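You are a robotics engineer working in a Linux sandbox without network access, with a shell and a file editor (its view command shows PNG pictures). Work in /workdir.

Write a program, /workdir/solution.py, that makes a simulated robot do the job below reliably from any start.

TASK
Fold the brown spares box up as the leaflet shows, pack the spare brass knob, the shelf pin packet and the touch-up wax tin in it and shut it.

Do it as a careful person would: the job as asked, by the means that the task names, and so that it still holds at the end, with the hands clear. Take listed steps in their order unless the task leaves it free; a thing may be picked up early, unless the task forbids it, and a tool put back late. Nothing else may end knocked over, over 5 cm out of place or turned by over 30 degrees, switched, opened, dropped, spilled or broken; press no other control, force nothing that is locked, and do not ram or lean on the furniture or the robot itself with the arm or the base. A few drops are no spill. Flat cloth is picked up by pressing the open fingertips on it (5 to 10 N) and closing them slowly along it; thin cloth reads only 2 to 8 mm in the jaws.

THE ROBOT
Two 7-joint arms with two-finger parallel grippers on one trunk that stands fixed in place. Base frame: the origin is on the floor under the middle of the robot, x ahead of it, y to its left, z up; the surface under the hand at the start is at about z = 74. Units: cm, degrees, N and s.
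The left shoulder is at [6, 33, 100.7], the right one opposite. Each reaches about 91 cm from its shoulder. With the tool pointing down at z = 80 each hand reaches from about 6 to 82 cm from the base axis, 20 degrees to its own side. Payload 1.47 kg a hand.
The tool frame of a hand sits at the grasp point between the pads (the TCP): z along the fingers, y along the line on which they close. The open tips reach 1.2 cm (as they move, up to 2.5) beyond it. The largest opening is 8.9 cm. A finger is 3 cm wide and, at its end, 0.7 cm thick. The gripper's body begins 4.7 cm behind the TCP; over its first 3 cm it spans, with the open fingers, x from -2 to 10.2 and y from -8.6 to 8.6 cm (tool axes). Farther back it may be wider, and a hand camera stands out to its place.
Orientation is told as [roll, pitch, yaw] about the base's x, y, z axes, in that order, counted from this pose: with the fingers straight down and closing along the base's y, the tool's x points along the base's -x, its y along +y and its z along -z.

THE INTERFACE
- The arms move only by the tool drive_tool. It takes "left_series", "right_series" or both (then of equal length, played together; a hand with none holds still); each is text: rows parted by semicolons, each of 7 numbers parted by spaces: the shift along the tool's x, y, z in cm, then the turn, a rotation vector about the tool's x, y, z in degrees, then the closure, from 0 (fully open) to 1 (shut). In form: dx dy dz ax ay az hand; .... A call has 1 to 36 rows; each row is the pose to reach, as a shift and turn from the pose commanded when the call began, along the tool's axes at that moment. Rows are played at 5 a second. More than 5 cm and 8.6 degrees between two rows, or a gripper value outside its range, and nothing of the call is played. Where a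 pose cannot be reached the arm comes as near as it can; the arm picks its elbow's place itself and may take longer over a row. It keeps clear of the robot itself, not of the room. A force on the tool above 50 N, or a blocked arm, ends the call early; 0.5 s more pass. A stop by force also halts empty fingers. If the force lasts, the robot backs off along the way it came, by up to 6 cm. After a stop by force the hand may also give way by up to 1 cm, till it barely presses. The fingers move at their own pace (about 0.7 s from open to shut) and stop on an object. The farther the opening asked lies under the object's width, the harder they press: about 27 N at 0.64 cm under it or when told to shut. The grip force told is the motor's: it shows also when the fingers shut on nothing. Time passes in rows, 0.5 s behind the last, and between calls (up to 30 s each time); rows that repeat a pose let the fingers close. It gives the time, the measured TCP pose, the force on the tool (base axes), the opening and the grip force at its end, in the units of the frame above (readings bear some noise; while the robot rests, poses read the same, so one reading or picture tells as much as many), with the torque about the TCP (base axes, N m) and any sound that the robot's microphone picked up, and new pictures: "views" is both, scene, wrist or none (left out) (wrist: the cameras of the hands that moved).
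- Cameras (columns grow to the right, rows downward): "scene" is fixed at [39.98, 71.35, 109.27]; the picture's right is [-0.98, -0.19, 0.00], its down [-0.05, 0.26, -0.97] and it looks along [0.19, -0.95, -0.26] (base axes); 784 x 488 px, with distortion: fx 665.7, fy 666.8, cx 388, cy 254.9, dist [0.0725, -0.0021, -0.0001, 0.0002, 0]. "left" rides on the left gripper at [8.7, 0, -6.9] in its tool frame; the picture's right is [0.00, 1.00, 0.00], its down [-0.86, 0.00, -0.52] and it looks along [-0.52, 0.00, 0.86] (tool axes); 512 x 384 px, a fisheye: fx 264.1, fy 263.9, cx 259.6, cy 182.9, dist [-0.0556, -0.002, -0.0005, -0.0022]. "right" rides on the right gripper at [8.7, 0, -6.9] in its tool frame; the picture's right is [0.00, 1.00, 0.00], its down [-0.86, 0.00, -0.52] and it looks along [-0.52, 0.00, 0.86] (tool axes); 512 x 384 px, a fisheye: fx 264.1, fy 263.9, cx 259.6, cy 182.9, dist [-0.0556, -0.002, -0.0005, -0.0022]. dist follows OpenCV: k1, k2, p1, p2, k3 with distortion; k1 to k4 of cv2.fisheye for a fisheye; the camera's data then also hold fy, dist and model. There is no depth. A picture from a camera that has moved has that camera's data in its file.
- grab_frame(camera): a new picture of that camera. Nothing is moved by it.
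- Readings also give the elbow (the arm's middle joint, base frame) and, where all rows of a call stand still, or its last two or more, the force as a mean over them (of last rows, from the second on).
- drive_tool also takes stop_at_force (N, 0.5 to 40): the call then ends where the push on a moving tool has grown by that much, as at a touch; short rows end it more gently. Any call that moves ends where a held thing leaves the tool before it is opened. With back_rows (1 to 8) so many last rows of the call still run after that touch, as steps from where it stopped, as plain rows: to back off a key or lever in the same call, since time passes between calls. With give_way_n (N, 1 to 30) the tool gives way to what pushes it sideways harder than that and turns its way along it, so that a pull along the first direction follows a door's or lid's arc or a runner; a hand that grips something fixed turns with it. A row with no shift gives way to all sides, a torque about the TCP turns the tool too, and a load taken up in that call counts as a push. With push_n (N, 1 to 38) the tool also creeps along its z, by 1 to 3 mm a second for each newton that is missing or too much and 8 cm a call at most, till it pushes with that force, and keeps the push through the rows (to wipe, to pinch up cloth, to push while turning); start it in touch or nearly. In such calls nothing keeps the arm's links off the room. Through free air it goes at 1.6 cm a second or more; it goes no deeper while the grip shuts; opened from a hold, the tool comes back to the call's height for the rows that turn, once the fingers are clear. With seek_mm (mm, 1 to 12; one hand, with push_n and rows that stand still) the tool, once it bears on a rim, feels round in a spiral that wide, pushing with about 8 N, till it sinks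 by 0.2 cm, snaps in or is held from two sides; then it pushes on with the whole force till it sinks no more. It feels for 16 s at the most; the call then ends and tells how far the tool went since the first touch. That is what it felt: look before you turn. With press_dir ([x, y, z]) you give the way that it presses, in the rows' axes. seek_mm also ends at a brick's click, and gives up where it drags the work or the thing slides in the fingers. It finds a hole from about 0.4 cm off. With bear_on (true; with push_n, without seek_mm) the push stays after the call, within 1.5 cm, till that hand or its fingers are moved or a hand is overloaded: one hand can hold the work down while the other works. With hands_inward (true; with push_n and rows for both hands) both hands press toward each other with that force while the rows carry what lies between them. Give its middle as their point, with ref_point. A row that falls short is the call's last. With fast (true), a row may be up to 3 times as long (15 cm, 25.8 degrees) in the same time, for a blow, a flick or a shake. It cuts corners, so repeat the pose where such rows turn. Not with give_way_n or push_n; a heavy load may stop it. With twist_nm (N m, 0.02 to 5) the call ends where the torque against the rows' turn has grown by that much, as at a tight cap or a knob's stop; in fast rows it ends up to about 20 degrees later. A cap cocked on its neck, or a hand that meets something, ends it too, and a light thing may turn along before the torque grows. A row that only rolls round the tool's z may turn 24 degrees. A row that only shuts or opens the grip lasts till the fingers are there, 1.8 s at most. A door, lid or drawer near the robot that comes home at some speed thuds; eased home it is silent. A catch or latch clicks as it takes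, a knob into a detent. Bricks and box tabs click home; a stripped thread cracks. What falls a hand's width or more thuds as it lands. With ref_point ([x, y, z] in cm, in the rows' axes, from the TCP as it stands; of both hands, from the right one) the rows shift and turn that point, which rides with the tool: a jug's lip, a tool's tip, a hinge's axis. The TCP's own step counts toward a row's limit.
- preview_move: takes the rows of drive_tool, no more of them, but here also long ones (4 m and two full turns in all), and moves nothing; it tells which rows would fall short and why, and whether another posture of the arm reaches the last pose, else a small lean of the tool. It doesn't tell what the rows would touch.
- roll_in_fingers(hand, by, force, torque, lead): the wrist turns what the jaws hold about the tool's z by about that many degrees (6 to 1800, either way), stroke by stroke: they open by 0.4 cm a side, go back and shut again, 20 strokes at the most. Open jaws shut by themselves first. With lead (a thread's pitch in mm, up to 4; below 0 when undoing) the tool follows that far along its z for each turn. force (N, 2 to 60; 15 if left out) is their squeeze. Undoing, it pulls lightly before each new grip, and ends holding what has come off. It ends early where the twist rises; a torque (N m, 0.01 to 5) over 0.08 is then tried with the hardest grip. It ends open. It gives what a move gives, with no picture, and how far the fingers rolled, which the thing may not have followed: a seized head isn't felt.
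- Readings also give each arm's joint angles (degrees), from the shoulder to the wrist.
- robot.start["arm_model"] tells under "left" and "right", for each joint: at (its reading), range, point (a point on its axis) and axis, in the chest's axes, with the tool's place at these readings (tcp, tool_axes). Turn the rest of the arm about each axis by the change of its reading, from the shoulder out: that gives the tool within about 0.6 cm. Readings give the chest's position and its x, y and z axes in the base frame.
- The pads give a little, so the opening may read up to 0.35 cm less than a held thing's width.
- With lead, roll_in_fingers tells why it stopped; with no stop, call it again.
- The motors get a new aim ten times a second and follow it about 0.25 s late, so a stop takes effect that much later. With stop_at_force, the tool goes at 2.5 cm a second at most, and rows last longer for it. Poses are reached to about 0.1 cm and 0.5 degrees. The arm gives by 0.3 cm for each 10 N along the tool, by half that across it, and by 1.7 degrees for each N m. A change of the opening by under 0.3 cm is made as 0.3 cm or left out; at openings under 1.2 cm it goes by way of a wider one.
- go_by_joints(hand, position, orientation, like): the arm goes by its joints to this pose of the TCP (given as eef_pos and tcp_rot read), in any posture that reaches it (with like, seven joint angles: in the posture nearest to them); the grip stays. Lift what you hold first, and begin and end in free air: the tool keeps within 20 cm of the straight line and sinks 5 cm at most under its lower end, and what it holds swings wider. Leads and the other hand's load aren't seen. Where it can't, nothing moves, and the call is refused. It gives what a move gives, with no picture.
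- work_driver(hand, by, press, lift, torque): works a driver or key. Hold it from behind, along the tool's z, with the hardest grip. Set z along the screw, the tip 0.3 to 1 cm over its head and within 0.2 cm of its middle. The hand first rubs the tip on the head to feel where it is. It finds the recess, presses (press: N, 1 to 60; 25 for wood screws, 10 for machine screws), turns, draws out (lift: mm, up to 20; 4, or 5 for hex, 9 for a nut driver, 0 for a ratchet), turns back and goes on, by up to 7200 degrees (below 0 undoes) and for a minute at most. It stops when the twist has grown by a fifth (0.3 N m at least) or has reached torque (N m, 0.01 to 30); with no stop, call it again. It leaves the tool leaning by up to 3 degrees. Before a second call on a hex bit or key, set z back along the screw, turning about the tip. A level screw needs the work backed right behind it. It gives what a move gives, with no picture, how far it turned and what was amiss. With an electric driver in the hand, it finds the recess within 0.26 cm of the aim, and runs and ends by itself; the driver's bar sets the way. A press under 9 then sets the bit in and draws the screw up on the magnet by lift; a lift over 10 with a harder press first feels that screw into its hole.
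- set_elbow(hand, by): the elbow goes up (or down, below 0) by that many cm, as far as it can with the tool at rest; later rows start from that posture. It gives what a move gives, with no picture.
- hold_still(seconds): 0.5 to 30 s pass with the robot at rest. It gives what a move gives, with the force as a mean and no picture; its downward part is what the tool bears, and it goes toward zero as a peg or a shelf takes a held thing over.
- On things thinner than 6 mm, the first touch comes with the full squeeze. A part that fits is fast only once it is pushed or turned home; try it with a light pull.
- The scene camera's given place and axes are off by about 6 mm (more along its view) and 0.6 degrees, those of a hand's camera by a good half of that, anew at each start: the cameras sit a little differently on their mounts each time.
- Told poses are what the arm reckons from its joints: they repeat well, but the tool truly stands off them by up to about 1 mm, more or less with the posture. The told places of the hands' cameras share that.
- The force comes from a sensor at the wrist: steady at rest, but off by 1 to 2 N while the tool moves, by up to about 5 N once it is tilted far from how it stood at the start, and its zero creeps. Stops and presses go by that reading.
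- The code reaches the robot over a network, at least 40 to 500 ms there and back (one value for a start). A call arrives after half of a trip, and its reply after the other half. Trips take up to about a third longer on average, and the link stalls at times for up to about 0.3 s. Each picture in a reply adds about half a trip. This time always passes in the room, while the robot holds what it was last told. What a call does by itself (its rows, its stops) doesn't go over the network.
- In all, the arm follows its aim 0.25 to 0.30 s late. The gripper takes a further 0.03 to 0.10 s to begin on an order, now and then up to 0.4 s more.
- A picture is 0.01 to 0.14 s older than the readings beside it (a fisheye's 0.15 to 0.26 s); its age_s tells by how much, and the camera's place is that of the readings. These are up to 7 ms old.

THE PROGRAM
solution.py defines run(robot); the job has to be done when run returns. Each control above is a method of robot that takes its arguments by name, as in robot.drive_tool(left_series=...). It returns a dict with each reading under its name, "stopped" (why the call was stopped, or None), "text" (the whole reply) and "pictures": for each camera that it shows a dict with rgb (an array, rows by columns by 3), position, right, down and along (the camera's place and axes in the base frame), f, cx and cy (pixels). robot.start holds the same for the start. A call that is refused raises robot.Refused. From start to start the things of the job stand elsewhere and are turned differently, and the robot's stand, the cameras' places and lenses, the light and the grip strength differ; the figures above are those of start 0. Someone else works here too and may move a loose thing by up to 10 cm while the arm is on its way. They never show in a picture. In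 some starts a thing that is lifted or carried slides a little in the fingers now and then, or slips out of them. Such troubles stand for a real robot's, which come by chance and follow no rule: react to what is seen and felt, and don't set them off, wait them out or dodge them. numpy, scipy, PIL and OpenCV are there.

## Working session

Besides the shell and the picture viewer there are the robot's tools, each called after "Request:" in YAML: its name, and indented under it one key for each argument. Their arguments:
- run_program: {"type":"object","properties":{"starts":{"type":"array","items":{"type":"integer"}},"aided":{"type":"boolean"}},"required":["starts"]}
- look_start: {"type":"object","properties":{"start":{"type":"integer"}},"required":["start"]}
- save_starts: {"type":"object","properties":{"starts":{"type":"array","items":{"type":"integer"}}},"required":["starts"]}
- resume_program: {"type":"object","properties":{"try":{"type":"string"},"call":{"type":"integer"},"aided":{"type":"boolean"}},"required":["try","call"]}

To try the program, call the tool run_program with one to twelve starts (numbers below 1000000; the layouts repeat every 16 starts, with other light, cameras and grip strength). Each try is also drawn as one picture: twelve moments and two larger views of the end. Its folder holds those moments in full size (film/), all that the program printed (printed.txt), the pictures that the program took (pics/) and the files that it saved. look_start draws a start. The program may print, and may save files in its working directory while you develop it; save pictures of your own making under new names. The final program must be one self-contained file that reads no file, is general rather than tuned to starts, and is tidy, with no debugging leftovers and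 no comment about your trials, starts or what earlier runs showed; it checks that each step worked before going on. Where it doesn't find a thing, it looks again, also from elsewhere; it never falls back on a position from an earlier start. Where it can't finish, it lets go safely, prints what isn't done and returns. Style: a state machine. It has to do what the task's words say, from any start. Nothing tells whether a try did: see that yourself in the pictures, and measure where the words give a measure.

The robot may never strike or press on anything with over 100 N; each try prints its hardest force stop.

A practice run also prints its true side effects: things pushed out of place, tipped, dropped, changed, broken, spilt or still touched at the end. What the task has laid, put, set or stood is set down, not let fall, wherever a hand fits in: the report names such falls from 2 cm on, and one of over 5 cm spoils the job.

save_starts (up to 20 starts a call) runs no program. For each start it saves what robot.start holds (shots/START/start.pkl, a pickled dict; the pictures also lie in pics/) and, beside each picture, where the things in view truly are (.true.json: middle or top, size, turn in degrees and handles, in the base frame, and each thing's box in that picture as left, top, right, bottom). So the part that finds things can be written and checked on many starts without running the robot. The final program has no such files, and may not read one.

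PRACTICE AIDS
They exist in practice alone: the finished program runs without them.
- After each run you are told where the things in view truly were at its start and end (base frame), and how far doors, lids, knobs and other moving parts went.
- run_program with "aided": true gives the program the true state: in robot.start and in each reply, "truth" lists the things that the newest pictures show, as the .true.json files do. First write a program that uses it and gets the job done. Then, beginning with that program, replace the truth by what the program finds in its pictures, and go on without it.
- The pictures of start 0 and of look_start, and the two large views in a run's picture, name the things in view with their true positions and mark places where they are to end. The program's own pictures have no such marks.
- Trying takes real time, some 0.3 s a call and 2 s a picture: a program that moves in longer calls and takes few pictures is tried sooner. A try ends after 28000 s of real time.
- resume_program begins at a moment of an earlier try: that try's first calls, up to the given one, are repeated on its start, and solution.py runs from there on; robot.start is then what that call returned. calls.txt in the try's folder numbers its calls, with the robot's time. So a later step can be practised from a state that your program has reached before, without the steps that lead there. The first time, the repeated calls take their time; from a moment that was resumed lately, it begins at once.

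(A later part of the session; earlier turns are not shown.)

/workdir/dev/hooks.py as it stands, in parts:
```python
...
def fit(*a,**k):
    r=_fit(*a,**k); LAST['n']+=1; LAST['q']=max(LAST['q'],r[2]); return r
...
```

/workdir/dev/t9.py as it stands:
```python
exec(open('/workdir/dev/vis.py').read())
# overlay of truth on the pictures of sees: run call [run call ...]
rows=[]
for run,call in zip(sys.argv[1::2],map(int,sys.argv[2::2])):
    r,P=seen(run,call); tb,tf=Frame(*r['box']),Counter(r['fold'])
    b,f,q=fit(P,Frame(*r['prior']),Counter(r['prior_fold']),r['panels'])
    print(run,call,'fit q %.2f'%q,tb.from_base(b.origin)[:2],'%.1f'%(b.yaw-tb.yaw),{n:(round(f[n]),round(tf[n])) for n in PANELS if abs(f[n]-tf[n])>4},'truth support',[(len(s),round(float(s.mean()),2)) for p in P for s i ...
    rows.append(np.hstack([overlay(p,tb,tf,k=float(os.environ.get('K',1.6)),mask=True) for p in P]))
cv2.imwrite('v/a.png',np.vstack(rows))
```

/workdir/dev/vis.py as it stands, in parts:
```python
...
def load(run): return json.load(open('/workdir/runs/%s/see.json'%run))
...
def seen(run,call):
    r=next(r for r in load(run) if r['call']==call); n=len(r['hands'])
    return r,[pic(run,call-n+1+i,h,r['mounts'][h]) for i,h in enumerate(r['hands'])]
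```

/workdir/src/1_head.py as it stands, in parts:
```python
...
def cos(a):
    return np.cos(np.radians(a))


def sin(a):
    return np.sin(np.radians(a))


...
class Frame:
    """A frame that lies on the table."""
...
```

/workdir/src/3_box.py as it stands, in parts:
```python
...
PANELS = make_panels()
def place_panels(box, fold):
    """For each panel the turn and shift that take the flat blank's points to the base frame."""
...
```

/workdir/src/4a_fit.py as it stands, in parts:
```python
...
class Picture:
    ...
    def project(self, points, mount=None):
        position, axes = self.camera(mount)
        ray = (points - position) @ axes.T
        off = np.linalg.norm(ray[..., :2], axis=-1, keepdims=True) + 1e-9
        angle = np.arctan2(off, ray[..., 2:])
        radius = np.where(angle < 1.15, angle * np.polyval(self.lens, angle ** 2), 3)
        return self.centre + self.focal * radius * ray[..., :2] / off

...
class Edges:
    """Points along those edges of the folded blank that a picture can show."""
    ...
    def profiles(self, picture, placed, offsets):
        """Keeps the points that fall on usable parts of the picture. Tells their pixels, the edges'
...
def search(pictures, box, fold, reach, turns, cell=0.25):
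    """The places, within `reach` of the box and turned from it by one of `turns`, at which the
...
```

View /workdir/v/a.png

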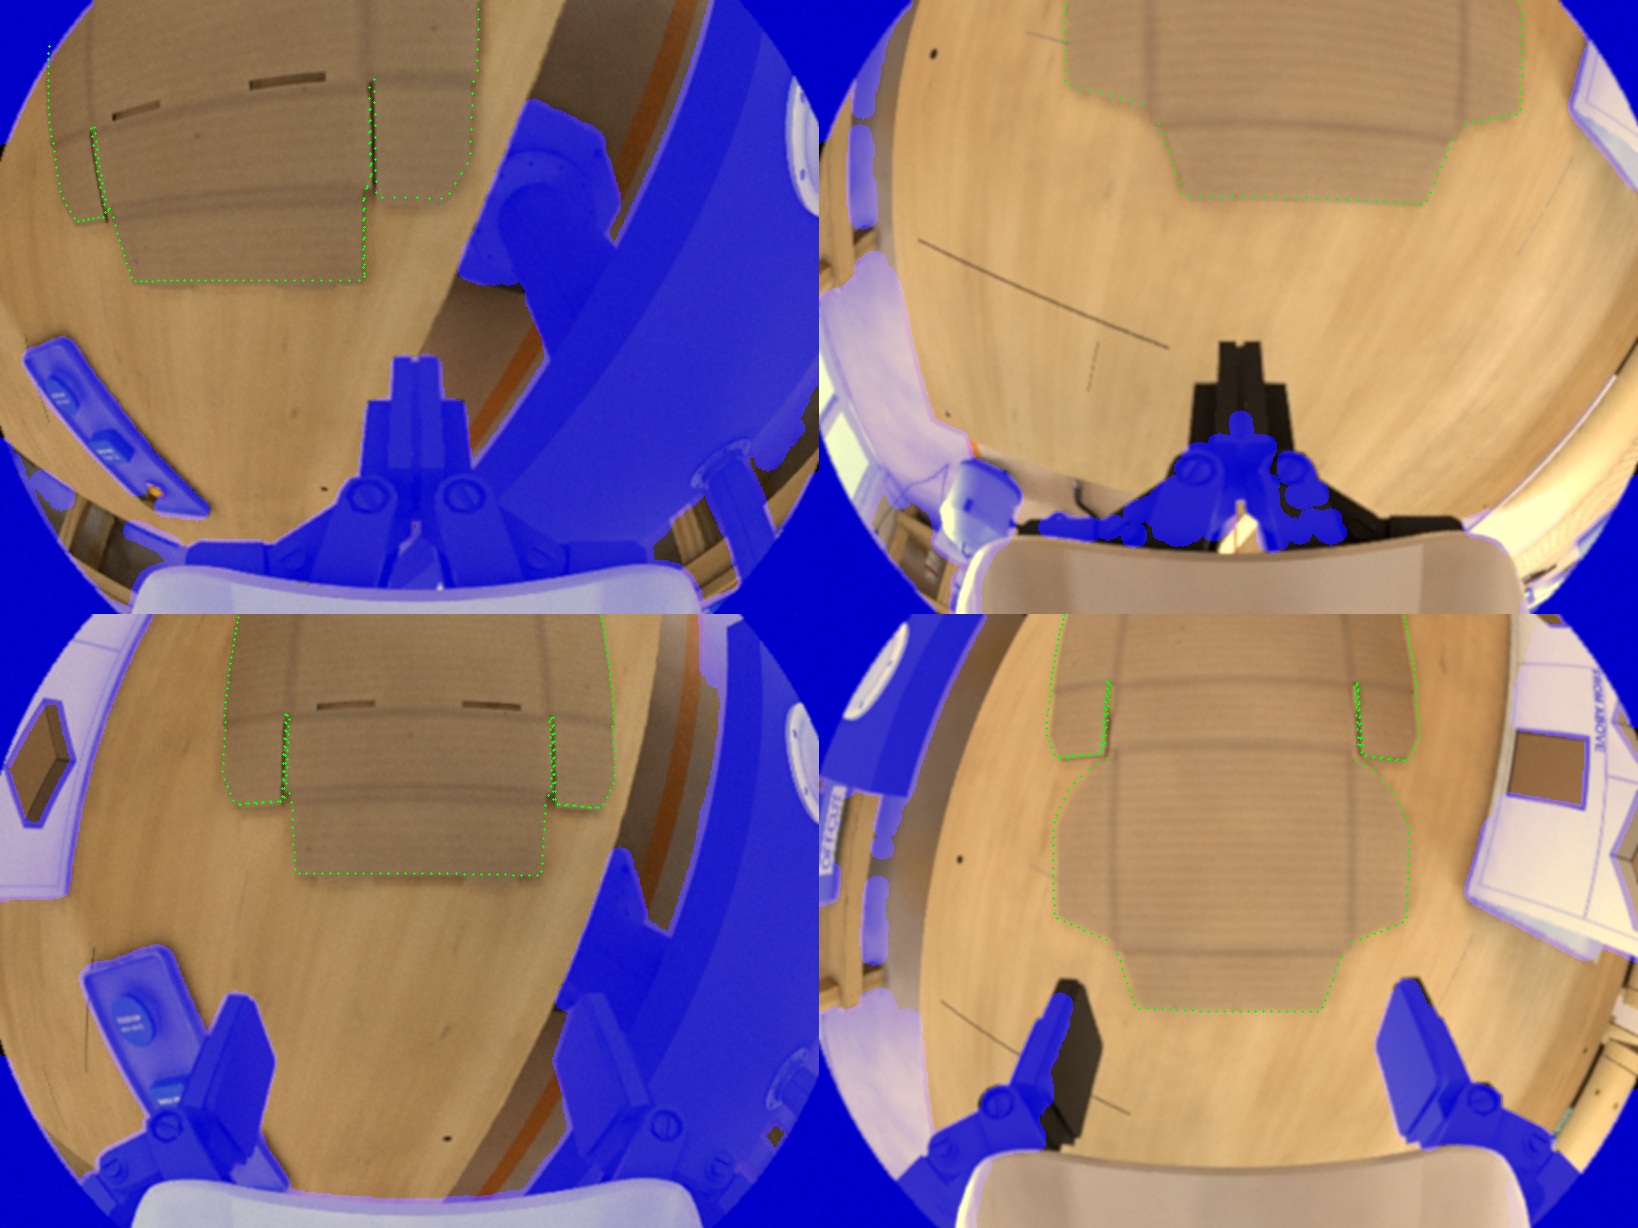

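```bash
cd /workdir && sed -n '/== roll_front/,$p' runs/044_start16/log.txt | grep -v '^   q' | head -42 | cut -c1-210; echo; for s in 20 23 25 26 27 28 30; do echo "### $s"; sed -n '/== roll_front/,/== raise_back/p' runs/044_start$s/log.txt | grep '^ears\|^roll\|^pinch\|^stroke\|^lock\|>>' | grep -v '^roll 1[78][40]' | sed 's/NFE.*off/off/' | cut -c1-150; done
```

```text
== roll_front call 158 t 291.40 19:16:13
  see 165 [51.0 -14.3 182] q0.93 n1  | FW=52 WT=14 NS=80 NFE=84 NBE=91 FS=79 FFE=86 FBE=88 off=(0.0 0.2 0.3)
ears (-0.20 0.11 6.50) (-0.20 6.93 3.96) 
  see 172 [50.9 -14.6 182] q0.89 n1 FW*=47 WT*=23 | FW=52 WT=14 NS=92 NFE=89 NBE=95 FS=92 FFE=89 FBE=91 off=(-0.1 -0.1 0.1)
roll (-0.01 -0.20 4.60) | FW=90 WT=69 IW=19 NS=92 NFE=90 NBE=100 FS=92 FFE=90 FBE=100 off=(-0.1 0.1 -0.1)
roll 167 (-1.59 3.45 4.80) (0.02 -5.07 1.64) 2.80 5.30 
roll 174 (-1.25 4.84 4.50) (0.06 -5.12 1.67) 2.76 14.10 
roll 180 (-0.02 2.60 4.90) (0.09 -5.70 1.73) 2.27 13.20 
roll 186 (-0.78 3.73 4.20) (0.08 -6.13 1.79) 1.65 9.90 
rolled | FW=90 WT=71 IW=101 NS=92 NFE=90 NBE=99 FS=92 FFE=90 FBE=99 off=(-0.1 -0.1 -0.1)
== seat_tabs call 182 t 326.10 19:18:29
pinch (0.90 -3.03 3.40) (-0.04 -7.02 1.88) 1.12 9.40 | FW=90 WT=71 IW=107 NS=92 NFE=90 NBE=99 FS=92 FFE=90 FBE=98 off=(-0.1 -0.1 -0.1)
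stroke (2.84 -4.99 12.00) (-0.11 -6.94 1.79) 0 | FW=90 WT=71 IW=107 NS=92 NFE=90 NBE=99 FS=92 FFE=90 FBE=99 off=(-0.2 -0.1 -0.3)
== lock_front call 188 t 332.80 19:19:03
lock 8 (3.02 -2.70 7.80) (0.05 -6.79 5.15) 0 
lock 16 (6.34 -5.00 16.10) (0.02 -6.76 5.13) 0 
lock 26 (8.94 -8.49 25.00) (-0.02 -6.67 5.15) 0 
FAILED lock_front the tabs did not click home | FW=90 WT=70 IW=106 NS=92 NFE=90 NBE=100 FS=92 FFE=90 FBE=101 off=(-0.2 -0.0 -0.9)
  see 203 [51.0 -14.5 181] q0.92 n1  | FW=90 WT=70 IW=105 NS=92 NFE=90 NBE=91 FS=92 FFE=90 FBE=88 off=(-0.1 0.1 -0.2)
== seat_tabs call 203 t 364.10 19:20:52
  see 208 [51.1 -14.5 181] q0.94 n1  | FW=90 WT=70 IW=105 NS=92 NFE=90 NBE=91 FS=92 FFE=90 FBE=88 off=(-0.0 0.1 -0.0)
ears (-1.89 0.64 9.60) (-0.42 6.97 4.57) 
   >> 215 drive_tool ['stopped in row 5 (left hand): the held thing left the tool; the commanded pose is now the measured one']
pinch (1.75 -2.34 -0.40) (0.11 -7.02 1.77) 0.94 6.30 | FW=90 WT=63 IW=116 NS=91 NFE=90 NBE=91 FS=92 FFE=90 FBE=85 off=(0.1 -0.1 -0.8) tilt 1
stroke (4.49 -5.59 6.80) (-0.02 -7.01 1.48) 0 | FW=90 WT=64 IW=115 NS=91 NFE=90 NBE=91 FS=92 FFE=90 FBE=86 off=(0.1 -0.1 -1.0)
== lock_front call 221 t 392.40 19:22:32
lock 8 (2.57 -1.55 7.50) (-0.01 -6.63 5.02) 0 
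lock 16 (6.21 -4.53 15.50) (-0.02 -6.59 5.00) 0 
lock 26 (10.25 -7.61 25.00) (-0.06 -6.53 4.97) 0 
FAILED lock_front the tabs did not click home | FW=53 WT=43 IW=67 NS=92 NFE=90 NBE=90 FS=92 FFE=90 FBE=84 off=(0.4 -0.3 -1.7)
  NOT SEEN 236 0.68
== seat_tabs call 236 t 419.20 19:24:00
  NOT SEEN 241 0.74
FAILED seat_tabs the box was not found in the pictures | FW=53 WT=43 IW=67 NS=81 NFE=85 NBE=86 FS=81 FFE=86 FBE=83 off=(0.4 -0.3 -1.7)
  NOT SEEN 251 0.68
== seat_tabs call 251 t 445.30 19:24:59
  NOT SEEN 256 0.74
FAILED seat_tabs the box was not found in the pictures | FW=53 WT=43 IW=67 NS=81 NFE=85 NBE=86 FS=81 FFE=86 FBE=83 off=(0.4 -0.3 -1.7)
  NOT SEEN 266 0.69
== seat_tabs call 266 t 470.30 19:25:57
  NOT SEEN 271 0.74
FAILED seat_tabs the box was not found in the pictures | FW=53 WT=43 IW=67 NS=81 NFE=85 NBE=86 FS=81 FFE=86 FBE=83 off=(0.4 -0.3 -1.7)

### 20
ears (-0.30 -0.30 6.40) (-0.07 6.97 3.87) 
roll (-0.30 0.60 5.40) | FW=90 WT=73 IW=17 NS=90 off=(0.2 0.9 -0.1)
roll 167 (-0.10 4.30 4.00) (0.03 -4.93 1.58) 2.80 5.50 
roll 186 (0.10 2.50 2.10) (0.05 -6.38 1.67) 1.36 3.30 
rolled | FW=90 WT=78 IW=102 NS=90 off=(0.3 -0.0 -0.4)
pinch (-0.90 -0.60 2.60) (-0.07 -6.83 1.99) 0.94 10.10 | FW=90 WT=80 IW=100 NS=91 off=(0.3 -0.0 -0.2)
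   >> 184 drive_tool ['heard: click, click']
stroke (3.89 -4.90 14.20) (-0.09 -6.82 1.87) 2 | FW=90 WT=80 IW=100 NS=91 off=(0.3 -0.0 -0.2)
lock 8 (3.10 -1.80 7.30) (-0.06 -6.66 5.15) 2 
lock 16 (5.10 -4.41 15.70) (-0.06 -6.63 5.08) 2 
### 23
ears (-0.21 -0.18 6.60) (-0.15 6.97 3.93) 
roll (1.16 -0.59 5.10) | FW=90 WT=71 IW=20 NS=90 off=(0.2 0.9 -0.9)
roll 167 (0.36 4.89 4.00) (0.06 -4.88 1.73) 2.81 5.30 
roll 186 (0.99 2.53 3.10) (0.04 -6.33 1.75) 1.36 4.60 
rolled | FW=90 WT=80 IW=100 NS=90 off=(0.4 -0.0 -0.8)
   >> 208 drive_tool ['heard: click, click']
pinch (0.28 -0.32 2.30) (-0.00 -6.84 1.96) 0.96 18.00 | FW=90 WT=81 IW=100 NS=90 off=(0.4 -0.1 -0.7)
stroke (6.20 -5.58 16.80) (0.00 -6.83 1.96) 2 | FW=90 WT=81 IW=100 NS=90 off=(0.4 -0.1 -0.7)
lock 8 (2.41 -1.28 8.10) (-0.06 -6.64 5.18) 2 
lock 16 (5.56 -4.73 15.60) (-0.04 -6.59 5.11) 2 
### 25
ears (-0.60 0.30 7.20) (-0.04 6.94 3.98) 
roll (1.70 -0.38 5.30) | FW=90 WT=70 IW=21 NS=92 off=(0.2 0.3 0.7)
roll 167 (0.57 2.61 4.40) (0.08 -5.01 1.63) 2.83 6.40 
roll 186 (0.59 1.01 3.50) (0.02 -6.49 1.72) 1.32 3.50 
rolled | FW=90 WT=79 IW=101 NS=92 off=(0.3 -0.2 -0.3)
   >> 181 drive_tool ['heard: click, click']
pinch (0.31 -0.50 2.60) (-0.02 -6.90 1.97) 0.96 17.80 | FW=90 WT=80 IW=100 NS=92 off=(0.3 -0.2 -0.1)
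stroke (6.35 -4.03 14.40) (-0.02 -6.88 1.97) 2 | FW=90 WT=80 IW=100 NS=92 off=(0.3 -0.2 -0.1)
lock 8 (2.21 -0.97 7.20) (-0.02 -6.65 5.17) 2 
lock 16 (5.73 -2.33 16.00) (-0.03 -6.56 5.12) 2 
### 26
ears (0.01 0.20 6.60) (-0.06 6.92 3.90) 
roll (0.70 -0.13 4.70) | FW=90 WT=70 IW=24 NS=92 off=(0.1 0.1 -0.1)
roll 167 (0.22 3.29 4.30) (0.07 -5.03 1.52) 2.92 8.30 
roll 186 (0.65 1.48 3.70) (0.06 -6.53 1.64) 1.32 4.00 
rolled | FW=90 WT=76 IW=104 NS=91 off=(0.1 -0.1 -0.6)
pinch (-0.49 0.22 0.00) (0.05 -6.88 1.88) 0.96 8.80 | FW=90 WT=78 IW=102 NS=91 off=(0.2 0.0 -0.3)
   >> 184 drive_tool ['heard: click, click']
stroke (3.79 -3.04 10.70) (-0.01 -6.85 1.68) 2 | FW=90 WT=80 IW=100 NS=91 off=(0.2 0.1 -0.3)
lock 8 (3.60 -2.73 9.30) (-0.04 -6.65 5.18) 2 
lock 16 (5.43 -4.60 16.70) (-0.03 -6.63 5.11) 2 
   >> 192 drive_tool ['stopped in row 3 (right hand): the held thing left the tool; the commanded pose is now the measured one']
### 27
ears (-0.36 0.98 5.70) (-0.18 6.98 4.01) 
roll (0.72 -0.26 5.70) | FW=90 WT=70 IW=21 NS=92 off=(0.1 0.2 -0.1)
roll 167 (-0.06 4.40 4.30) (0.03 -4.94 1.63) 2.85 6.70 
   >> 206 drive_tool ['stopped in row 3 (left hand): the held thing left the tool; the commanded pose is now the measured one']
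roll 186 (0.53 -0.57 2.30) (-0.06 -6.59 1.54) 1.36 3.20 
rolled | FW=90 WT=78 IW=102 NS=90 off=(0.0 -0.2 -0.9)
pinch (1.13 -2.24 0.80) (0.04 -6.91 1.88) 0.96 14.60 | FW=90 WT=80 IW=100 NS=90 off=(0.0 -0.0 -0.7)
   >> 211 drive_tool ['heard: click, click']
stroke (5.53 -5.38 13.20) (-0.05 -6.79 1.86) 2 | FW=90 WT=80 IW=100 NS=90 off=(-0.0 0.0 -1.1)
lock 8 (3.03 -2.12 8.70) (-0.09 -6.63 5.16) 2 
lock 16 (6.72 -5.21 16.50) (-0.12 -6.58 5.07) 2 
### 28
ears (0.31 0.93 6.80) (-0.09 7.00 3.82) 
roll (0.31 -0.07 4.50) | FW=90 WT=71 IW=18 NS=92 off=(-0.2 0.1 0.1)
roll 167 (-0.46 2.67 5.40) (-0.01 -4.96 1.68) 2.82 8.50 
   >> 206 drive_tool ['heard: click, click']
roll 186 (0.23 1.73 3.60) (-0.01 -6.32 1.76) 1.31 3.50 
rolled | FW=90 WT=80 IW=100 NS=92 off=(-0.2 0.1 0.1)
pinch (0.34 -0.37 2.60) (0.01 -6.83 1.86) 0.96 16.80 | FW=90 WT=81 IW=100 NS=92 off=(-0.2 0.1 0.3)
stroke (5.63 -4.18 13.60) (-0.00 -6.81 1.86) 2 | FW=90 WT=81 IW=100 NS=92 off=(-0.2 0.1 0.1)
lock 8 (1.97 -0.61 7.50) (-0.07 -6.63 5.19) 2 
lock 16 (7.23 -3.12 17.00) (-0.08 -6.52 5.12) 2 
   >> 218 drive_tool ['stopped in row 3 (right hand): the held thing left the tool; the commanded pose is now the measured one']
### 30
ears (0.29 -0.22 6.50) (-0.09 6.97 4.03) 
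roll (-0.44 -0.67 4.80) | FW=90 WT=70 IW=25 NS=92 off=(0.1 0.0 -0.2)
roll 167 (-0.78 3.46 4.20) (-0.02 -4.98 1.56) 2.88 10.60 
roll 186 (-0.57 0.44 2.70) (-0.03 -6.53 1.67) 1.32 4.30 
rolled | FW=90 WT=76 IW=104 NS=90 off=(0.1 -0.1 -0.2)
pinch (0.36 -0.62 -0.10) (-0.00 -6.85 1.88) 0.96 8.50 | FW=90 WT=78 IW=102 NS=90 off=(0.1 -0.0 -0.2)
   >> 214 drive_tool ['heard: click, click']
stroke (5.58 -5.07 14.00) (-0.03 -6.82 1.78) 2 | FW=90 WT=80 IW=100 NS=90 off=(0.1 -0.0 -0.2)
lock 8 (3.27 -0.61 8.70) (-0.03 -6.61 5.17) 2 
lock 16 (6.40 -3.32 16.10) (-0.02 -6.60 5.12) 2 
```

```bash
cd /workdir && for s in 20 23 25 26 27 28 30; do echo "### $s"; sed -n '/== close_wings/,$p' runs/044_start$s/log.txt | grep -v '^   q' | sed 's/FW=.. WT=.. IW=.. //; s/ .FE=.. .BE=..//g' | cut -c1-170; done
```

```text
### 20
== close_wings call 301 t 643.70 19:37:40
  see 304 [50.9 -14.0 180] q0.95 n1 BW*=43 | BW=43 LF=49 NS=89 NW=53 FS=92 FWg=53 off=(-0.1 0.0 -0.1)
lid (46.00 7.90 5.90) (3.10 -1.31 0.70) (-3.00 0.31 1.70) | BW=90 L=40 LF=49 NS=89 NW=89 FS=92 FWg=83 off=(0.0 -0.7 1.5)
lid (46.00 7.50 5.30) (4.80 -0.42 1.10) (-5.20 0.12 0.40) | BW=90 L=40 LF=49 NS=89 NW=100 FS=92 FWg=96 off=(0.2 -0.6 1.3)
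lid (35.00 7.50 5.30) (4.40 -0.21 0.70) (-4.70 -0.88 0.80) | BW=90 L=52 LF=49 NS=89 NW=101 FS=92 FWg=97 off=(0.2 -0.6 1.9)
lid (25.00 7.60 5.60) (2.80 -0.31 -0.20) (-3.50 -0.29 2.00) | BW=90 L=62 LF=49 NS=89 NW=98 FS=92 FWg=90 off=(0.1 -0.6 1.3)
lid (25.00 11.00 8.88) (-0.50 -0.10 -0.10) (-0.20 -0.30 2.00) | BW=90 L=62 LF=49 NS=89 NW=87 FS=91 FWg=89 off=(-0.3 -0.6 1.5)
  see 326 [51.1 -13.7 182] q0.84 n2 FW=81 L*=56 | BW=90 L=62 LF=49 NS=89 NW=87 FS=91 FWg=89 off=(-0.0 -0.3 0.0)
== tuck_flap call 326 t 690.40 19:40:48
folded (1.46 -4.94 2.90) (0.54 4.89 -0.40) | BW=88 L=68 LF=89 NS=89 NW=87 FS=91 FWg=88 off=(-0.1 0.1 -0.2)
in (3.96 -8.52 16.10) (-0.00 6.80 -1.30) | BW=86 L=77 LF=90 NS=89 NW=87 FS=90 FWg=88 off=(-0.1 0.1 -0.3)
pressed (3.65 -5.21 12.60) (-0.47 1.11 -0.50) (0.01 -5.72 5.45) | BW=87 L=91 LF=2 NS=89 NW=88 FS=90 FWg=88 off=(0.0 -0.2 0.0)
  see 346 [51.1 -13.7 181] q0.79 n5 IW=88 L*=86 LF=88 | BW=87 L=90 LF=17 NS=89 NW=88 FS=90 FWg=88 off=(-0.0 -0.3 0.4)
end 348 742.90 | BW=87 L=90 LF=17 NS=89 NW=88 FS=90 FWg=88 off=(-0.0 -0.3 0.4)
### 23
== close_wings call 342 t 641.20 19:36:46
  see 345 [50.8 -6.5 183] q0.95 n1 BW*=43 FWg=47 | BW=43 LF=48 NS=89 NW=52 FS=92 FWg=52 off=(0.0 0.0 -0.0)
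lid (46.00 7.90 5.90) (3.12 0.23 -1.00) (-3.81 0.01 2.40) | BW=90 L=40 LF=48 NS=90 NW=89 FS=92 FWg=82 off=(0.2 -0.5 1.8)
lid (46.00 7.50 5.30) (4.41 0.06 0.00) (-5.61 -0.09 1.80) | BW=90 L=40 LF=48 NS=90 NW=98 FS=92 FWg=96 off=(0.3 -0.6 1.5)
lid (35.00 7.50 5.30) (4.00 -0.12 0.10) (-5.64 -0.59 0.90) | BW=90 L=52 LF=48 NS=90 NW=100 FS=92 FWg=97 off=(0.3 -0.5 1.8)
lid (25.00 7.60 5.60) (3.68 -0.40 0.50) (-3.70 0.10 1.10) | BW=90 L=62 LF=48 NS=90 NW=99 FS=92 FWg=90 off=(0.3 -0.5 1.5)
lid (25.00 11.00 8.88) (0.01 0.20 -0.30) (-0.18 0.31 1.40) | BW=90 L=62 LF=48 NS=90 NW=88 FS=91 FWg=89 off=(-0.2 -0.6 1.0)
  see 367 [51.1 -6.2 184] q0.87 n2 L*=58 | BW=90 L=62 LF=48 NS=90 NW=88 FS=91 FWg=89 off=(0.0 -0.3 -0.2)
== tuck_flap call 367 t 682.50 19:39:29
folded (-0.41 -5.48 3.50) (0.89 3.84 0.20) | BW=89 L=67 LF=96 NS=90 NW=88 FS=91 FWg=88 off=(0.0 -0.0 -0.0)
in (-0.77 -4.86 2.30) (0.07 3.60 -0.40) | BW=90 L=81 LF=96 NS=90 NW=88 FS=90 FWg=88 off=(-0.0 0.0 -0.0)
pressed (2.93 -2.33 11.90) (-0.62 1.15 -0.50) (0.05 -5.72 5.11) | BW=89 L=91 LF=88 NS=90 NW=88 FS=90 FWg=88 off=(0.1 -0.2 0.2)
  see 387 [51.0 -6.1 185] q0.94 n1 L*=89 NS=96 | BW=89 L=91 LF=87 NS=90 NW=88 FS=90 FWg=88 off=(0.0 -0.2 -0.2)
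end 389 721.10 | BW=89 L=91 LF=87 NS=90 NW=88 FS=90 FWg=88 off=(0.0 -0.2 -0.2)
### 25
== close_wings call 330 t 625.00 19:35:43
  see 333 [56.3 -4.9 178] q0.95 n1 BW*=43 | BW=43 LF=48 NS=89 NW=54 FS=92 FWg=53 off=(-0.2 0.2 0.2)
lid (46.00 7.90 5.90) (3.92 -0.59 0.30) (-3.42 0.61 1.70) | BW=90 L=41 LF=48 NS=92 NW=88 FS=92 FWg=84 off=(0.0 -0.5 1.1)
lid (46.00 7.50 5.30) (4.71 -0.37 -0.20) (-4.72 0.57 1.50) | BW=90 L=41 LF=48 NS=92 NW=98 FS=92 FWg=95 off=(0.2 -0.4 0.8)
lid (35.00 7.50 5.30) (3.98 0.71 0.40) (-4.99 -0.34 1.20) | BW=90 L=52 LF=48 NS=92 NW=100 FS=92 FWg=96 off=(0.2 -0.4 1.2)
lid (25.00 7.60 5.60) (3.41 -0.21 0.10) (-2.80 -0.18 1.50) | BW=90 L=63 LF=48 NS=92 NW=98 FS=92 FWg=90 off=(0.1 -0.4 1.1)
lid (25.00 11.00 8.88) (-0.01 0.20 -0.10) (0.50 0.01 1.00) | BW=90 L=63 LF=48 NS=91 NW=89 FS=91 FWg=89 off=(-0.3 -0.5 1.2)
  see 355 [56.5 -4.4 179] q0.85 n2 L*=63 FBE=81 | BW=90 L=63 LF=48 NS=91 NW=89 FS=91 FWg=89 off=(-0.1 0.0 0.3)
== tuck_flap call 355 t 667.50 19:38:37
folded (0.33 -2.90 3.10) (-0.14 3.00 0.00) | BW=90 L=67 LF=104 NS=91 NW=88 FS=90 FWg=88 off=(-0.0 -0.0 -0.1)
in (-1.27 -2.62 2.60) (-0.04 3.10 0.10) | BW=90 L=77 LF=105 NS=90 NW=88 FS=90 FWg=88 off=(-0.0 -0.0 -0.1)
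pressed (2.82 -1.77 10.50) (-0.51 0.99 -0.50) (0.00 -5.71 5.12) | BW=89 L=91 LF=88 NS=90 NW=88 FS=90 FWg=88 off=(0.0 -0.2 -0.1)
  see 375 [56.6 -4.3 179] q0.92 n1 FW=99 L*=86 | BW=89 L=91 LF=87 NS=90 NW=88 FS=90 FWg=88 off=(0.1 -0.1 0.0)
end 377 707.70 | BW=89 L=91 LF=87 NS=90 NW=88 FS=90 FWg=88 off=(0.1 -0.1 0.0)
### 26
== close_wings call 302 t 550.00 19:31:32
  see 305 [50.3 -7.3 181] q0.96 n1 BW*=43 | BW=43 LF=48 NS=89 NW=52 FS=92 FWg=52 off=(-0.1 -0.0 0.2)
lid (46.00 7.90 5.90) (2.69 -0.66 -0.20) (-2.70 0.06 1.60) | BW=90 L=41 LF=48 NS=90 NW=87 FS=92 FWg=82 off=(-0.0 -0.3 1.1)
lid (46.00 7.50 5.30) (3.78 -1.08 0.40) (-3.78 0.78 1.60) | BW=90 L=41 LF=48 NS=90 NW=97 FS=92 FWg=94 off=(0.1 -0.3 0.9)
lid (35.00 7.50 5.30) (4.27 -1.59 1.00) (-3.99 0.58 1.60) | BW=90 L=52 LF=48 NS=90 NW=99 FS=92 FWg=94 off=(0.2 -0.3 1.1)
lid (25.00 7.60 5.60) (2.78 -0.96 0.30) (-2.98 0.76 1.10) | BW=90 L=64 LF=48 NS=90 NW=94 FS=92 FWg=90 off=(-0.0 -0.4 0.6)
lid (25.00 11.00 8.88) (-0.50 -0.09 0.10) (0.00 0.10 0.80) | BW=90 L=63 LF=48 NS=90 NW=88 FS=91 FWg=90 off=(-0.2 -0.4 0.5)
  see 327 [50.5 -7.1 182] q0.84 n2 L*=60 | BW=90 L=63 LF=48 NS=90 NW=88 FS=91 FWg=90 off=(0.0 -0.1 0.1)
== tuck_flap call 327 t 589.80 19:34:18
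folded (0.48 -4.41 3.40) (0.39 3.39 -0.40) | BW=90 L=68 LF=98 NS=90 NW=88 FS=91 FWg=89 off=(0.0 0.1 -0.1)
in (-0.52 -4.39 1.40) (0.60 3.68 0.20) | BW=90 L=79 LF=100 NS=90 NW=88 FS=90 FWg=88 off=(0.0 0.1 -0.1)
pressed (2.51 -3.27 12.50) (-0.16 1.40 -0.30) (-0.05 -5.67 5.09) | BW=89 L=91 LF=88 NS=90 NW=88 FS=90 FWg=88 off=(0.1 -0.1 -0.1)
  see 347 [50.5 -6.9 182] q0.90 n1 L*=88 NBE=83 | BW=89 L=91 LF=87 NS=90 NW=88 FS=90 FWg=88 off=(0.1 0.1 -0.2)
end 349 627.10 | BW=89 L=91 LF=87 NS=90 NW=88 FS=90 FWg=88 off=(0.1 0.1 -0.2)
### 27
== close_wings call 328 t 621.90 19:35:30
  see 331 [50.7 -15.5 176] q0.95 n1 WT=91 BW*=43 | BW=43 LF=48 NS=89 NW=53 FS=92 FWg=52 off=(-0.2 -0.1 -0.2)
lid (46.00 7.90 5.90) (2.74 -0.41 0.60) (-3.51 -0.05 0.20) | BW=90 L=41 LF=48 NS=90 NW=90 FS=92 FWg=83 off=(0.2 -0.6 1.5)
lid (46.00 7.50 5.30) (4.58 -0.98 0.90) (-5.22 0.13 1.40) | BW=89 L=42 LF=48 NS=90 NW=97 FS=92 FWg=95 off=(0.2 -0.6 1.5)
lid (35.00 7.50 5.30) (4.18 0.49 -0.20) (-3.83 0.23 0.70) | BW=90 L=52 LF=48 NS=90 NW=100 FS=92 FWg=96 off=(0.3 -0.4 1.5)
lid (25.00 7.60 5.60) (2.32 -0.14 -0.70) (-1.76 0.78 0.90) | BW=90 L=62 LF=48 NS=90 NW=91 FS=92 FWg=98 off=(-0.2 -0.5 0.8)
lid (25.00 11.00 8.88) (0.01 -0.10 -0.20) (0.71 -0.05 2.70) | BW=90 L=63 LF=48 NS=90 NW=88 FS=91 FWg=89 off=(-0.3 -0.6 0.8)
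  see 353 [51.1 -14.9 177] q0.88 n1 WT=91 L*=62 | BW=90 L=63 LF=48 NS=90 NW=88 FS=91 FWg=89 off=(0.1 0.1 0.3)
== tuck_flap call 353 t 664.50 19:38:26
folded (0.40 -3.28 2.30) (-0.11 3.50 -0.90) | BW=90 L=68 LF=104 NS=90 NW=88 FS=90 FWg=88 off=(0.1 -0.0 -0.3)
in (0.92 -0.35 2.30) (-0.21 1.79 -0.20) | BW=90 L=76 LF=113 NS=90 NW=88 FS=90 FWg=88 off=(0.1 -0.1 -0.1)
pressed (3.46 -2.60 11.10) (-0.25 0.79 -0.50) (-0.12 -5.68 5.10) | BW=90 L=90 LF=89 NS=90 NW=88 FS=90 FWg=88 off=(0.1 -0.1 -0.3)
  see 373 [51.1 -14.8 176] q0.98 n1 WT=92 L*=89 | BW=90 L=90 LF=89 NS=90 NW=88 FS=90 FWg=88 off=(0.1 -0.0 0.0)
end 375 703.00 | BW=90 L=90 LF=89 NS=90 NW=88 FS=90 FWg=88 off=(0.1 -0.0 0.0)
### 28
== close_wings call 329 t 677.20 19:39:32
  see 332 [52.6 -17.6 174] q0.95 n1 BW*=44 FWg=47 | BW=43 LF=49 NS=91 NW=53 FS=90 FWg=53 off=(-0.1 0.1 0.4)
lid (46.00 7.90 5.90) (4.35 -0.22 0.40) (-3.52 0.01 2.80) | BW=90 L=41 LF=49 NS=92 NW=84 FS=91 FWg=83 off=(-0.0 -0.3 1.4)
   >> 343 drive_tool ['stopped in row 3 (right hand): the held thing left the tool; the commanded pose is now the measured one']
lid (46.00 7.50 5.30) (5.74 -0.07 0.50) (-4.83 -0.03 1.10) | BW=90 L=42 LF=49 NS=92 NW=98 FS=92 FWg=96 off=(0.2 -0.4 0.7)
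lid (35.00 7.50 5.30) (5.23 -0.02 0.50) (-5.07 -0.56 0.90) | BW=90 L=53 LF=49 NS=92 NW=100 FS=92 FWg=98 off=(0.1 -0.5 0.7)
lid (25.00 7.60 5.60) (3.74 -0.19 1.10) (-2.87 -0.42 0.80) | BW=90 L=62 LF=49 NS=92 NW=97 FS=92 FWg=91 off=(0.1 -0.5 0.7)
lid (25.00 11.00 8.88) (0.65 -0.43 0.40) (-0.07 -0.31 0.50) | BW=90 L=62 LF=49 NS=92 NW=90 FS=91 FWg=89 off=(-0.3 -0.5 0.3)
  see 355 [52.8 -17.2 173] q0.82 n5 L*=59 NBE=83 | BW=90 L=62 LF=49 NS=91 NW=90 FS=91 FWg=89 off=(-0.1 -0.1 0.5)
== tuck_flap call 355 t 723.90 19:42:42
folded (0.01 -4.53 2.90) (0.44 4.08 -0.50) | BW=89 L=68 LF=99 NS=90 NW=88 FS=90 FWg=88 off=(-0.2 0.0 -0.1)
in (-0.15 -3.94 2.10) (0.09 3.63 -0.60) | BW=90 L=80 LF=100 NS=90 NW=88 FS=90 FWg=88 off=(-0.2 0.1 0.0)
pressed (2.61 -1.72 11.50) (-0.43 1.16 -0.70) (-0.04 -5.79 5.21) | BW=89 L=91 LF=88 NS=90 NW=88 FS=90 FWg=88 off=(-0.1 -0.2 0.0)
  see 375 [52.9 -16.9 173] q0.94 n1 L*=90 NS=95 NBE=84 | BW=89 L=92 LF=87 NS=90 NW=88 FS=90 FWg=88 off=(-0.1 0.1 0.3)
end 377 773.90 | BW=89 L=92 LF=87 NS=90 NW=88 FS=90 FWg=88 off=(-0.1 0.1 0.3)
### 30
== close_wings call 331 t 607.00 19:36:20
  see 334 [50.2 -5.8 184] q0.95 n1 BW*=45 | BW=43 LF=48 NS=89 NW=52 FS=92 FWg=52 off=(-0.1 0.0 0.1)
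lid (46.00 7.90 5.90) (3.68 -0.37 -0.60) (-3.19 0.23 2.00) | BW=90 L=41 LF=48 NS=92 NW=86 FS=92 FWg=85 off=(0.1 -0.6 0.7)
lid (46.00 7.50 5.30) (4.03 -1.10 0.60) (-4.87 0.56 0.90) | BW=90 L=41 LF=48 NS=92 NW=96 FS=92 FWg=99 off=(0.2 -0.5 1.2)
lid (35.00 7.50 5.30) (4.30 -0.21 1.10) (-4.10 0.20 0.30) | BW=90 L=52 LF=48 NS=92 NW=98 FS=92 FWg=98 off=(0.2 -0.5 1.0)
lid (25.00 7.60 5.60) (3.20 -0.13 0.30) (-2.33 1.07 1.80) | BW=90 L=63 LF=48 NS=92 NW=95 FS=92 FWg=97 off=(0.2 -0.5 0.4)
lid (25.00 11.00 8.88) (-0.02 -0.30 0.00) (0.00 0.00 0.70) | BW=90 L=63 LF=48 NS=91 NW=90 FS=91 FWg=89 off=(-0.1 -0.6 0.7)
  see 356 [50.4 -5.4 185] q0.88 n1 L*=60 | BW=90 L=63 LF=48 NS=91 NW=90 FS=91 FWg=89 off=(0.1 -0.2 0.1)
== tuck_flap call 356 t 645.80 19:38:54
folded (0.39 -3.75 3.00) (0.79 4.55 0.40) | BW=90 L=68 LF=97 NS=91 NW=89 FS=91 FWg=89 off=(0.0 0.1 0.0)
in (-0.13 -3.90 1.70) (0.56 4.27 -0.40) | BW=90 L=79 LF=97 NS=90 NW=88 FS=90 FWg=88 off=(-0.0 0.1 0.1)
pressed (3.09 -2.67 11.80) (-0.16 1.72 0.00) (-0.09 -5.65 5.12) | BW=89 L=91 LF=88 NS=90 NW=88 FS=90 FWg=88 off=(0.1 -0.1 -0.1)
  see 376 [50.3 -5.3 185] q0.97 n1 L*=89 | BW=89 L=91 LF=87 NS=90 NW=88 FS=90 FWg=88 off=(-0.0 -0.0 -0.0)
end 378 682.10 | BW=89 L=91 LF=87 NS=90 NW=88 FS=90 FWg=88 off=(-0.0 -0.0 -0.0)
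```

```bash
cd /workdir && python dev/t9.py 044_start20 326 044_start28 355; grep -h '^grip' runs/044_start2[0235678]/log.txt | awk '{printf "%s ",$4}'
```

```text
044_start20 326 fit q 0.84 [0.05 0.38] -0.1 {'back wall': (95, 90), 'lid': (57, 62), 'lid flap': (43, 49)} truth support [(188, 0.96), (238, 0.83)]
044_start28 355 fit q 0.82 [0.15 0.09] -0.5 {'near back ear': (84, 90)} truth support [(181, 0.91), (270, 0.84)]
25.70 27.30 27.70 23.50 24.40 25.00 28.00 27.80 28.30 28.20 27.70 27.50 25.10 27.80 28.00 28.20 28.20 28.50 21.20 22.90 22.90 27.80 27.80 28.00 
```

View /workdir/v/a.png

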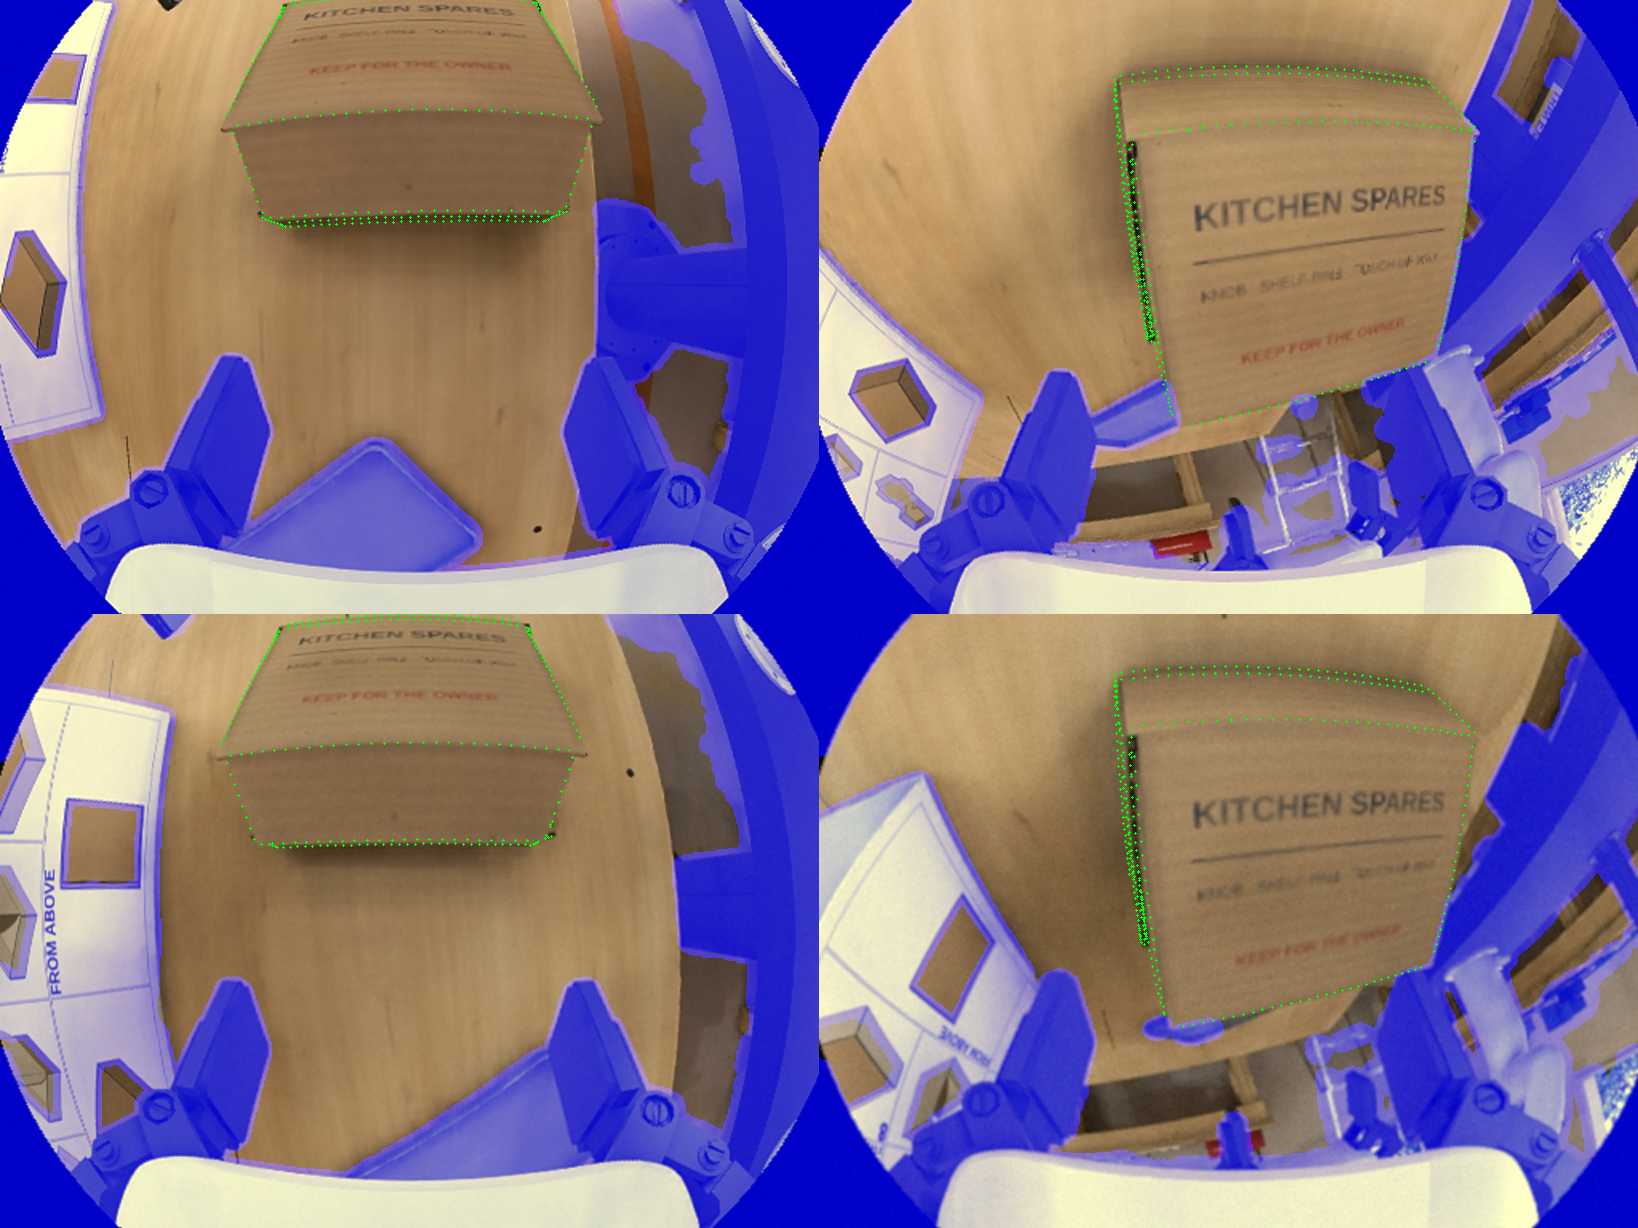

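```bash
cd /workdir && cat > dev/t10.py <<'EOF'
exec(open('/workdir/dev/vis.py').read())
import multiprocessing as mp
cv2.setNumThreads(1)
def measures(P,b,f):
    placed=place_panels(b,f); S=[]; off=np.arange(-8,8.1,.5)
    for p in P:
        s=Edges(p,b,f,PANELS,0.3).profiles(p,placed,off)
        if s: pixels,_,slope=s; S.append(slope[np.unique(pixels//5@[1,1000],return_index=True)[1]])
    if not S: return [0,0,0,0]
    S=np.vstack(S); on=S[:,abs(off)<=1.5].max(1); n=len(on)
    c=lambda s,k:s**2/(s**2+k**2)
    return [(c(on,.015).sum()+5)/(n+10),(c(on,.008).sum()+5)/(n+10),((on/S.max(1))**2).mean(),(c(on,.008)*(on/S.max(1))).mean()]
def one(a):
    run,call=a; r,P=seen(run,call); tb,tf=Frame(*r['box']),Counter(r['fold']); rng=np.random.default_rng(call)
    tf=Counter({k:max(v,0) if v>2 else 0 for k,v in tf.items()})
    b,f,q=fit(P,tb,tf,[]); out=[measures(P,b,f)]; W=[]
    for k in range(2):
        a=rng.uniform(0,6.28); d=rng.uniform(2,6); w,g,_=fit(P,Frame(tb.x+d*np.cos(a),tb.y+d*np.sin(a),tb.yaw+rng.normal()*4*k),tf,[])
        if np.hypot(w.x-tb.x,w.y-tb.y)>1: W.append(measures(P,w,g))
    for w in search(P,tb,tf,8,np.arange(-8,9,2))[1:3]:
        w,g,_=fit(P,w,tf,[])
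        if np.hypot(w.x-tb.x,w.y-tb.y)>1: W.append(measures(P,w,g))
    return run,call,r['state'],out[0],np.max(W,axis=0) if W else np.zeros(4)
J=[(run,r['call']) for s in (16,17,18,20,23,25,28,29) for run in ['044_start%d'%s] for i,r in enumerate(load(run)) if r['box'] and (i<4 or (i+s)%3==0) and not (s==17 and i>4)]
with mp.Pool(2) as p: R=p.map(one,J)
T=np.array([r[3] for r in R]); W=np.array([r[4] for r in R]); print(len(R))
for k in range(4): print(k,'true',np.percentile(T[:,k],[0,5,25,50]),'wrong',np.percentile(W[:,k],[50,75,95,100]),'margin',np.percentile(T[:,k]-W[:,k],[0,5,50]))
for r in sorted(R,key=lambda r:r[3][3]-r[4][3])[:6]: print(r[:3],np.array(r[3]),r[4])
EOF
time OMP_NUM_THREADS=1 python dev/t10.py
```

```text
90
0 true [0.72 0.82 0.86 0.9 ] wrong [0.64 0.68 0.74 0.84] margin [0.11 0.16 0.27]
1 true [0.85 0.92 0.94 0.96] wrong [0.78 0.81 0.85 0.91] margin [0.07 0.1  0.18]
2 true [0.61 0.73 0.78 0.82] wrong [0.65 0.69 0.74 0.79] margin [0.02 0.07 0.19]
3 true [0.67 0.77 0.83 0.85] wrong [0.6  0.64 0.72 0.78] margin [0.1  0.11 0.25]
('044_start23', 109, 'fold_sides') [0.94 0.97 0.84 0.88] [0.84 0.91 0.76 0.78]
('044_start20', 83, 'fold_sides') [0.95 0.98 0.83 0.87] [0.83 0.91 0.75 0.77]
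('044_start16', 66, 'fold_sides') [0.85 0.92 0.77 0.78] [0.7  0.82 0.71 0.68]
('044_start28', 117, 'fold_front_ears') [0.93 0.97 0.8  0.84] [0.75 0.86 0.73 0.73]
('044_start25', 64, 'fold_sides') [0.87 0.95 0.86 0.86] [0.72 0.85 0.79 0.75]
('044_start18', 76, 'fold_sides') [0.87 0.94 0.82 0.83] [0.73 0.84 0.73 0.71]
real	1m5.851s
user	1m56.422s
sys	0m4.825s
```

```bash
cd /workdir && cat > dev/t11.py <<'EOF'
exec(open('/workdir/dev/vis.py').read())
for s in (16,17,18,20,22,23,25,26,27,28,29,30):
    run='044_start%d'%s; R=[r for r in load(run) if r['state']=='slide_blank']; r,P=seen(run,R[0]['call']); o=[]
    for p in P:
        u,v=p.project(p.told[0]+np.array([0,-.86*-8.7+-.52*6.9,.52*8.7+.86*6.9])@p.told[1]).astype(int)
        patch=p.rgb[v+5:v+30,u-6:u+6].reshape(-1,3); w=p.tint.sum(2)[v+5:v+30,u-6:u+6]
        warm=p.rgb[:200].max(2)[p.tint.sum(2)[:200]>-.15]
        o.append('%s w%.2f u%.1f table %s'%(np.median(patch,0).astype(int),np.median(w),p.usable[v+5:v+30,u-6:u+6].mean(),np.percentile(warm,[1,50]).astype(int)))
    print(s,*o)
EOF
python dev/t11.py
```

```text
16 [12 10  8] w-0.40 u0.0 table [ 72 174] [12  9  8] w-0.32 u0.0 table [ 68 176]
17 [22 21 18] w-0.43 u0.0 table [ 63 138] [15 11  8] w-0.29 u0.0 table [138 205]
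18 [9 7 6] w-0.44 u0.0 table [ 87 184] [23 22 20] w-0.32 u0.0 table [ 67 180]
20 [16 15 15] w-0.44 u0.0 table [ 76 194] [12 11 10] w-0.35 u0.0 table [135 213]
22 [11  9  9] w-0.44 u0.0 table [ 75 178] [21 18 17] w-0.27 u0.0 table [ 69 181]
23 [14 12 11] w-0.40 u0.0 table [ 73 176] [16 13 10] w-0.27 u0.0 table [113 178]
25 [15 14 12] w-0.44 u0.0 table [ 67 166] [20 17 15] w-0.27 u0.1 table [ 80 171]
26 [14 13 15] w-0.49 u0.0 table [ 70 129] [10  9  9] w-0.38 u0.0 table [ 52 136]
27 [27 29 30] w-0.47 u0.0 table [ 71 182] [19 18 18] w-0.39 u0.0 table [120 209]
28 [25 25 25] w-0.51 u0.0 table [ 73 156] [7 6 5] w-0.38 u0.0 table [ 60 151]
29 [34 33 33] w-0.48 u0.0 table [106 168] [15 13 10] w-0.28 u0.0 table [ 97 210]
30 [9 9 9] w-0.51 u0.0 table [ 88 139] [21 19 17] w-0.34 u0.0 table [ 58 162]
```

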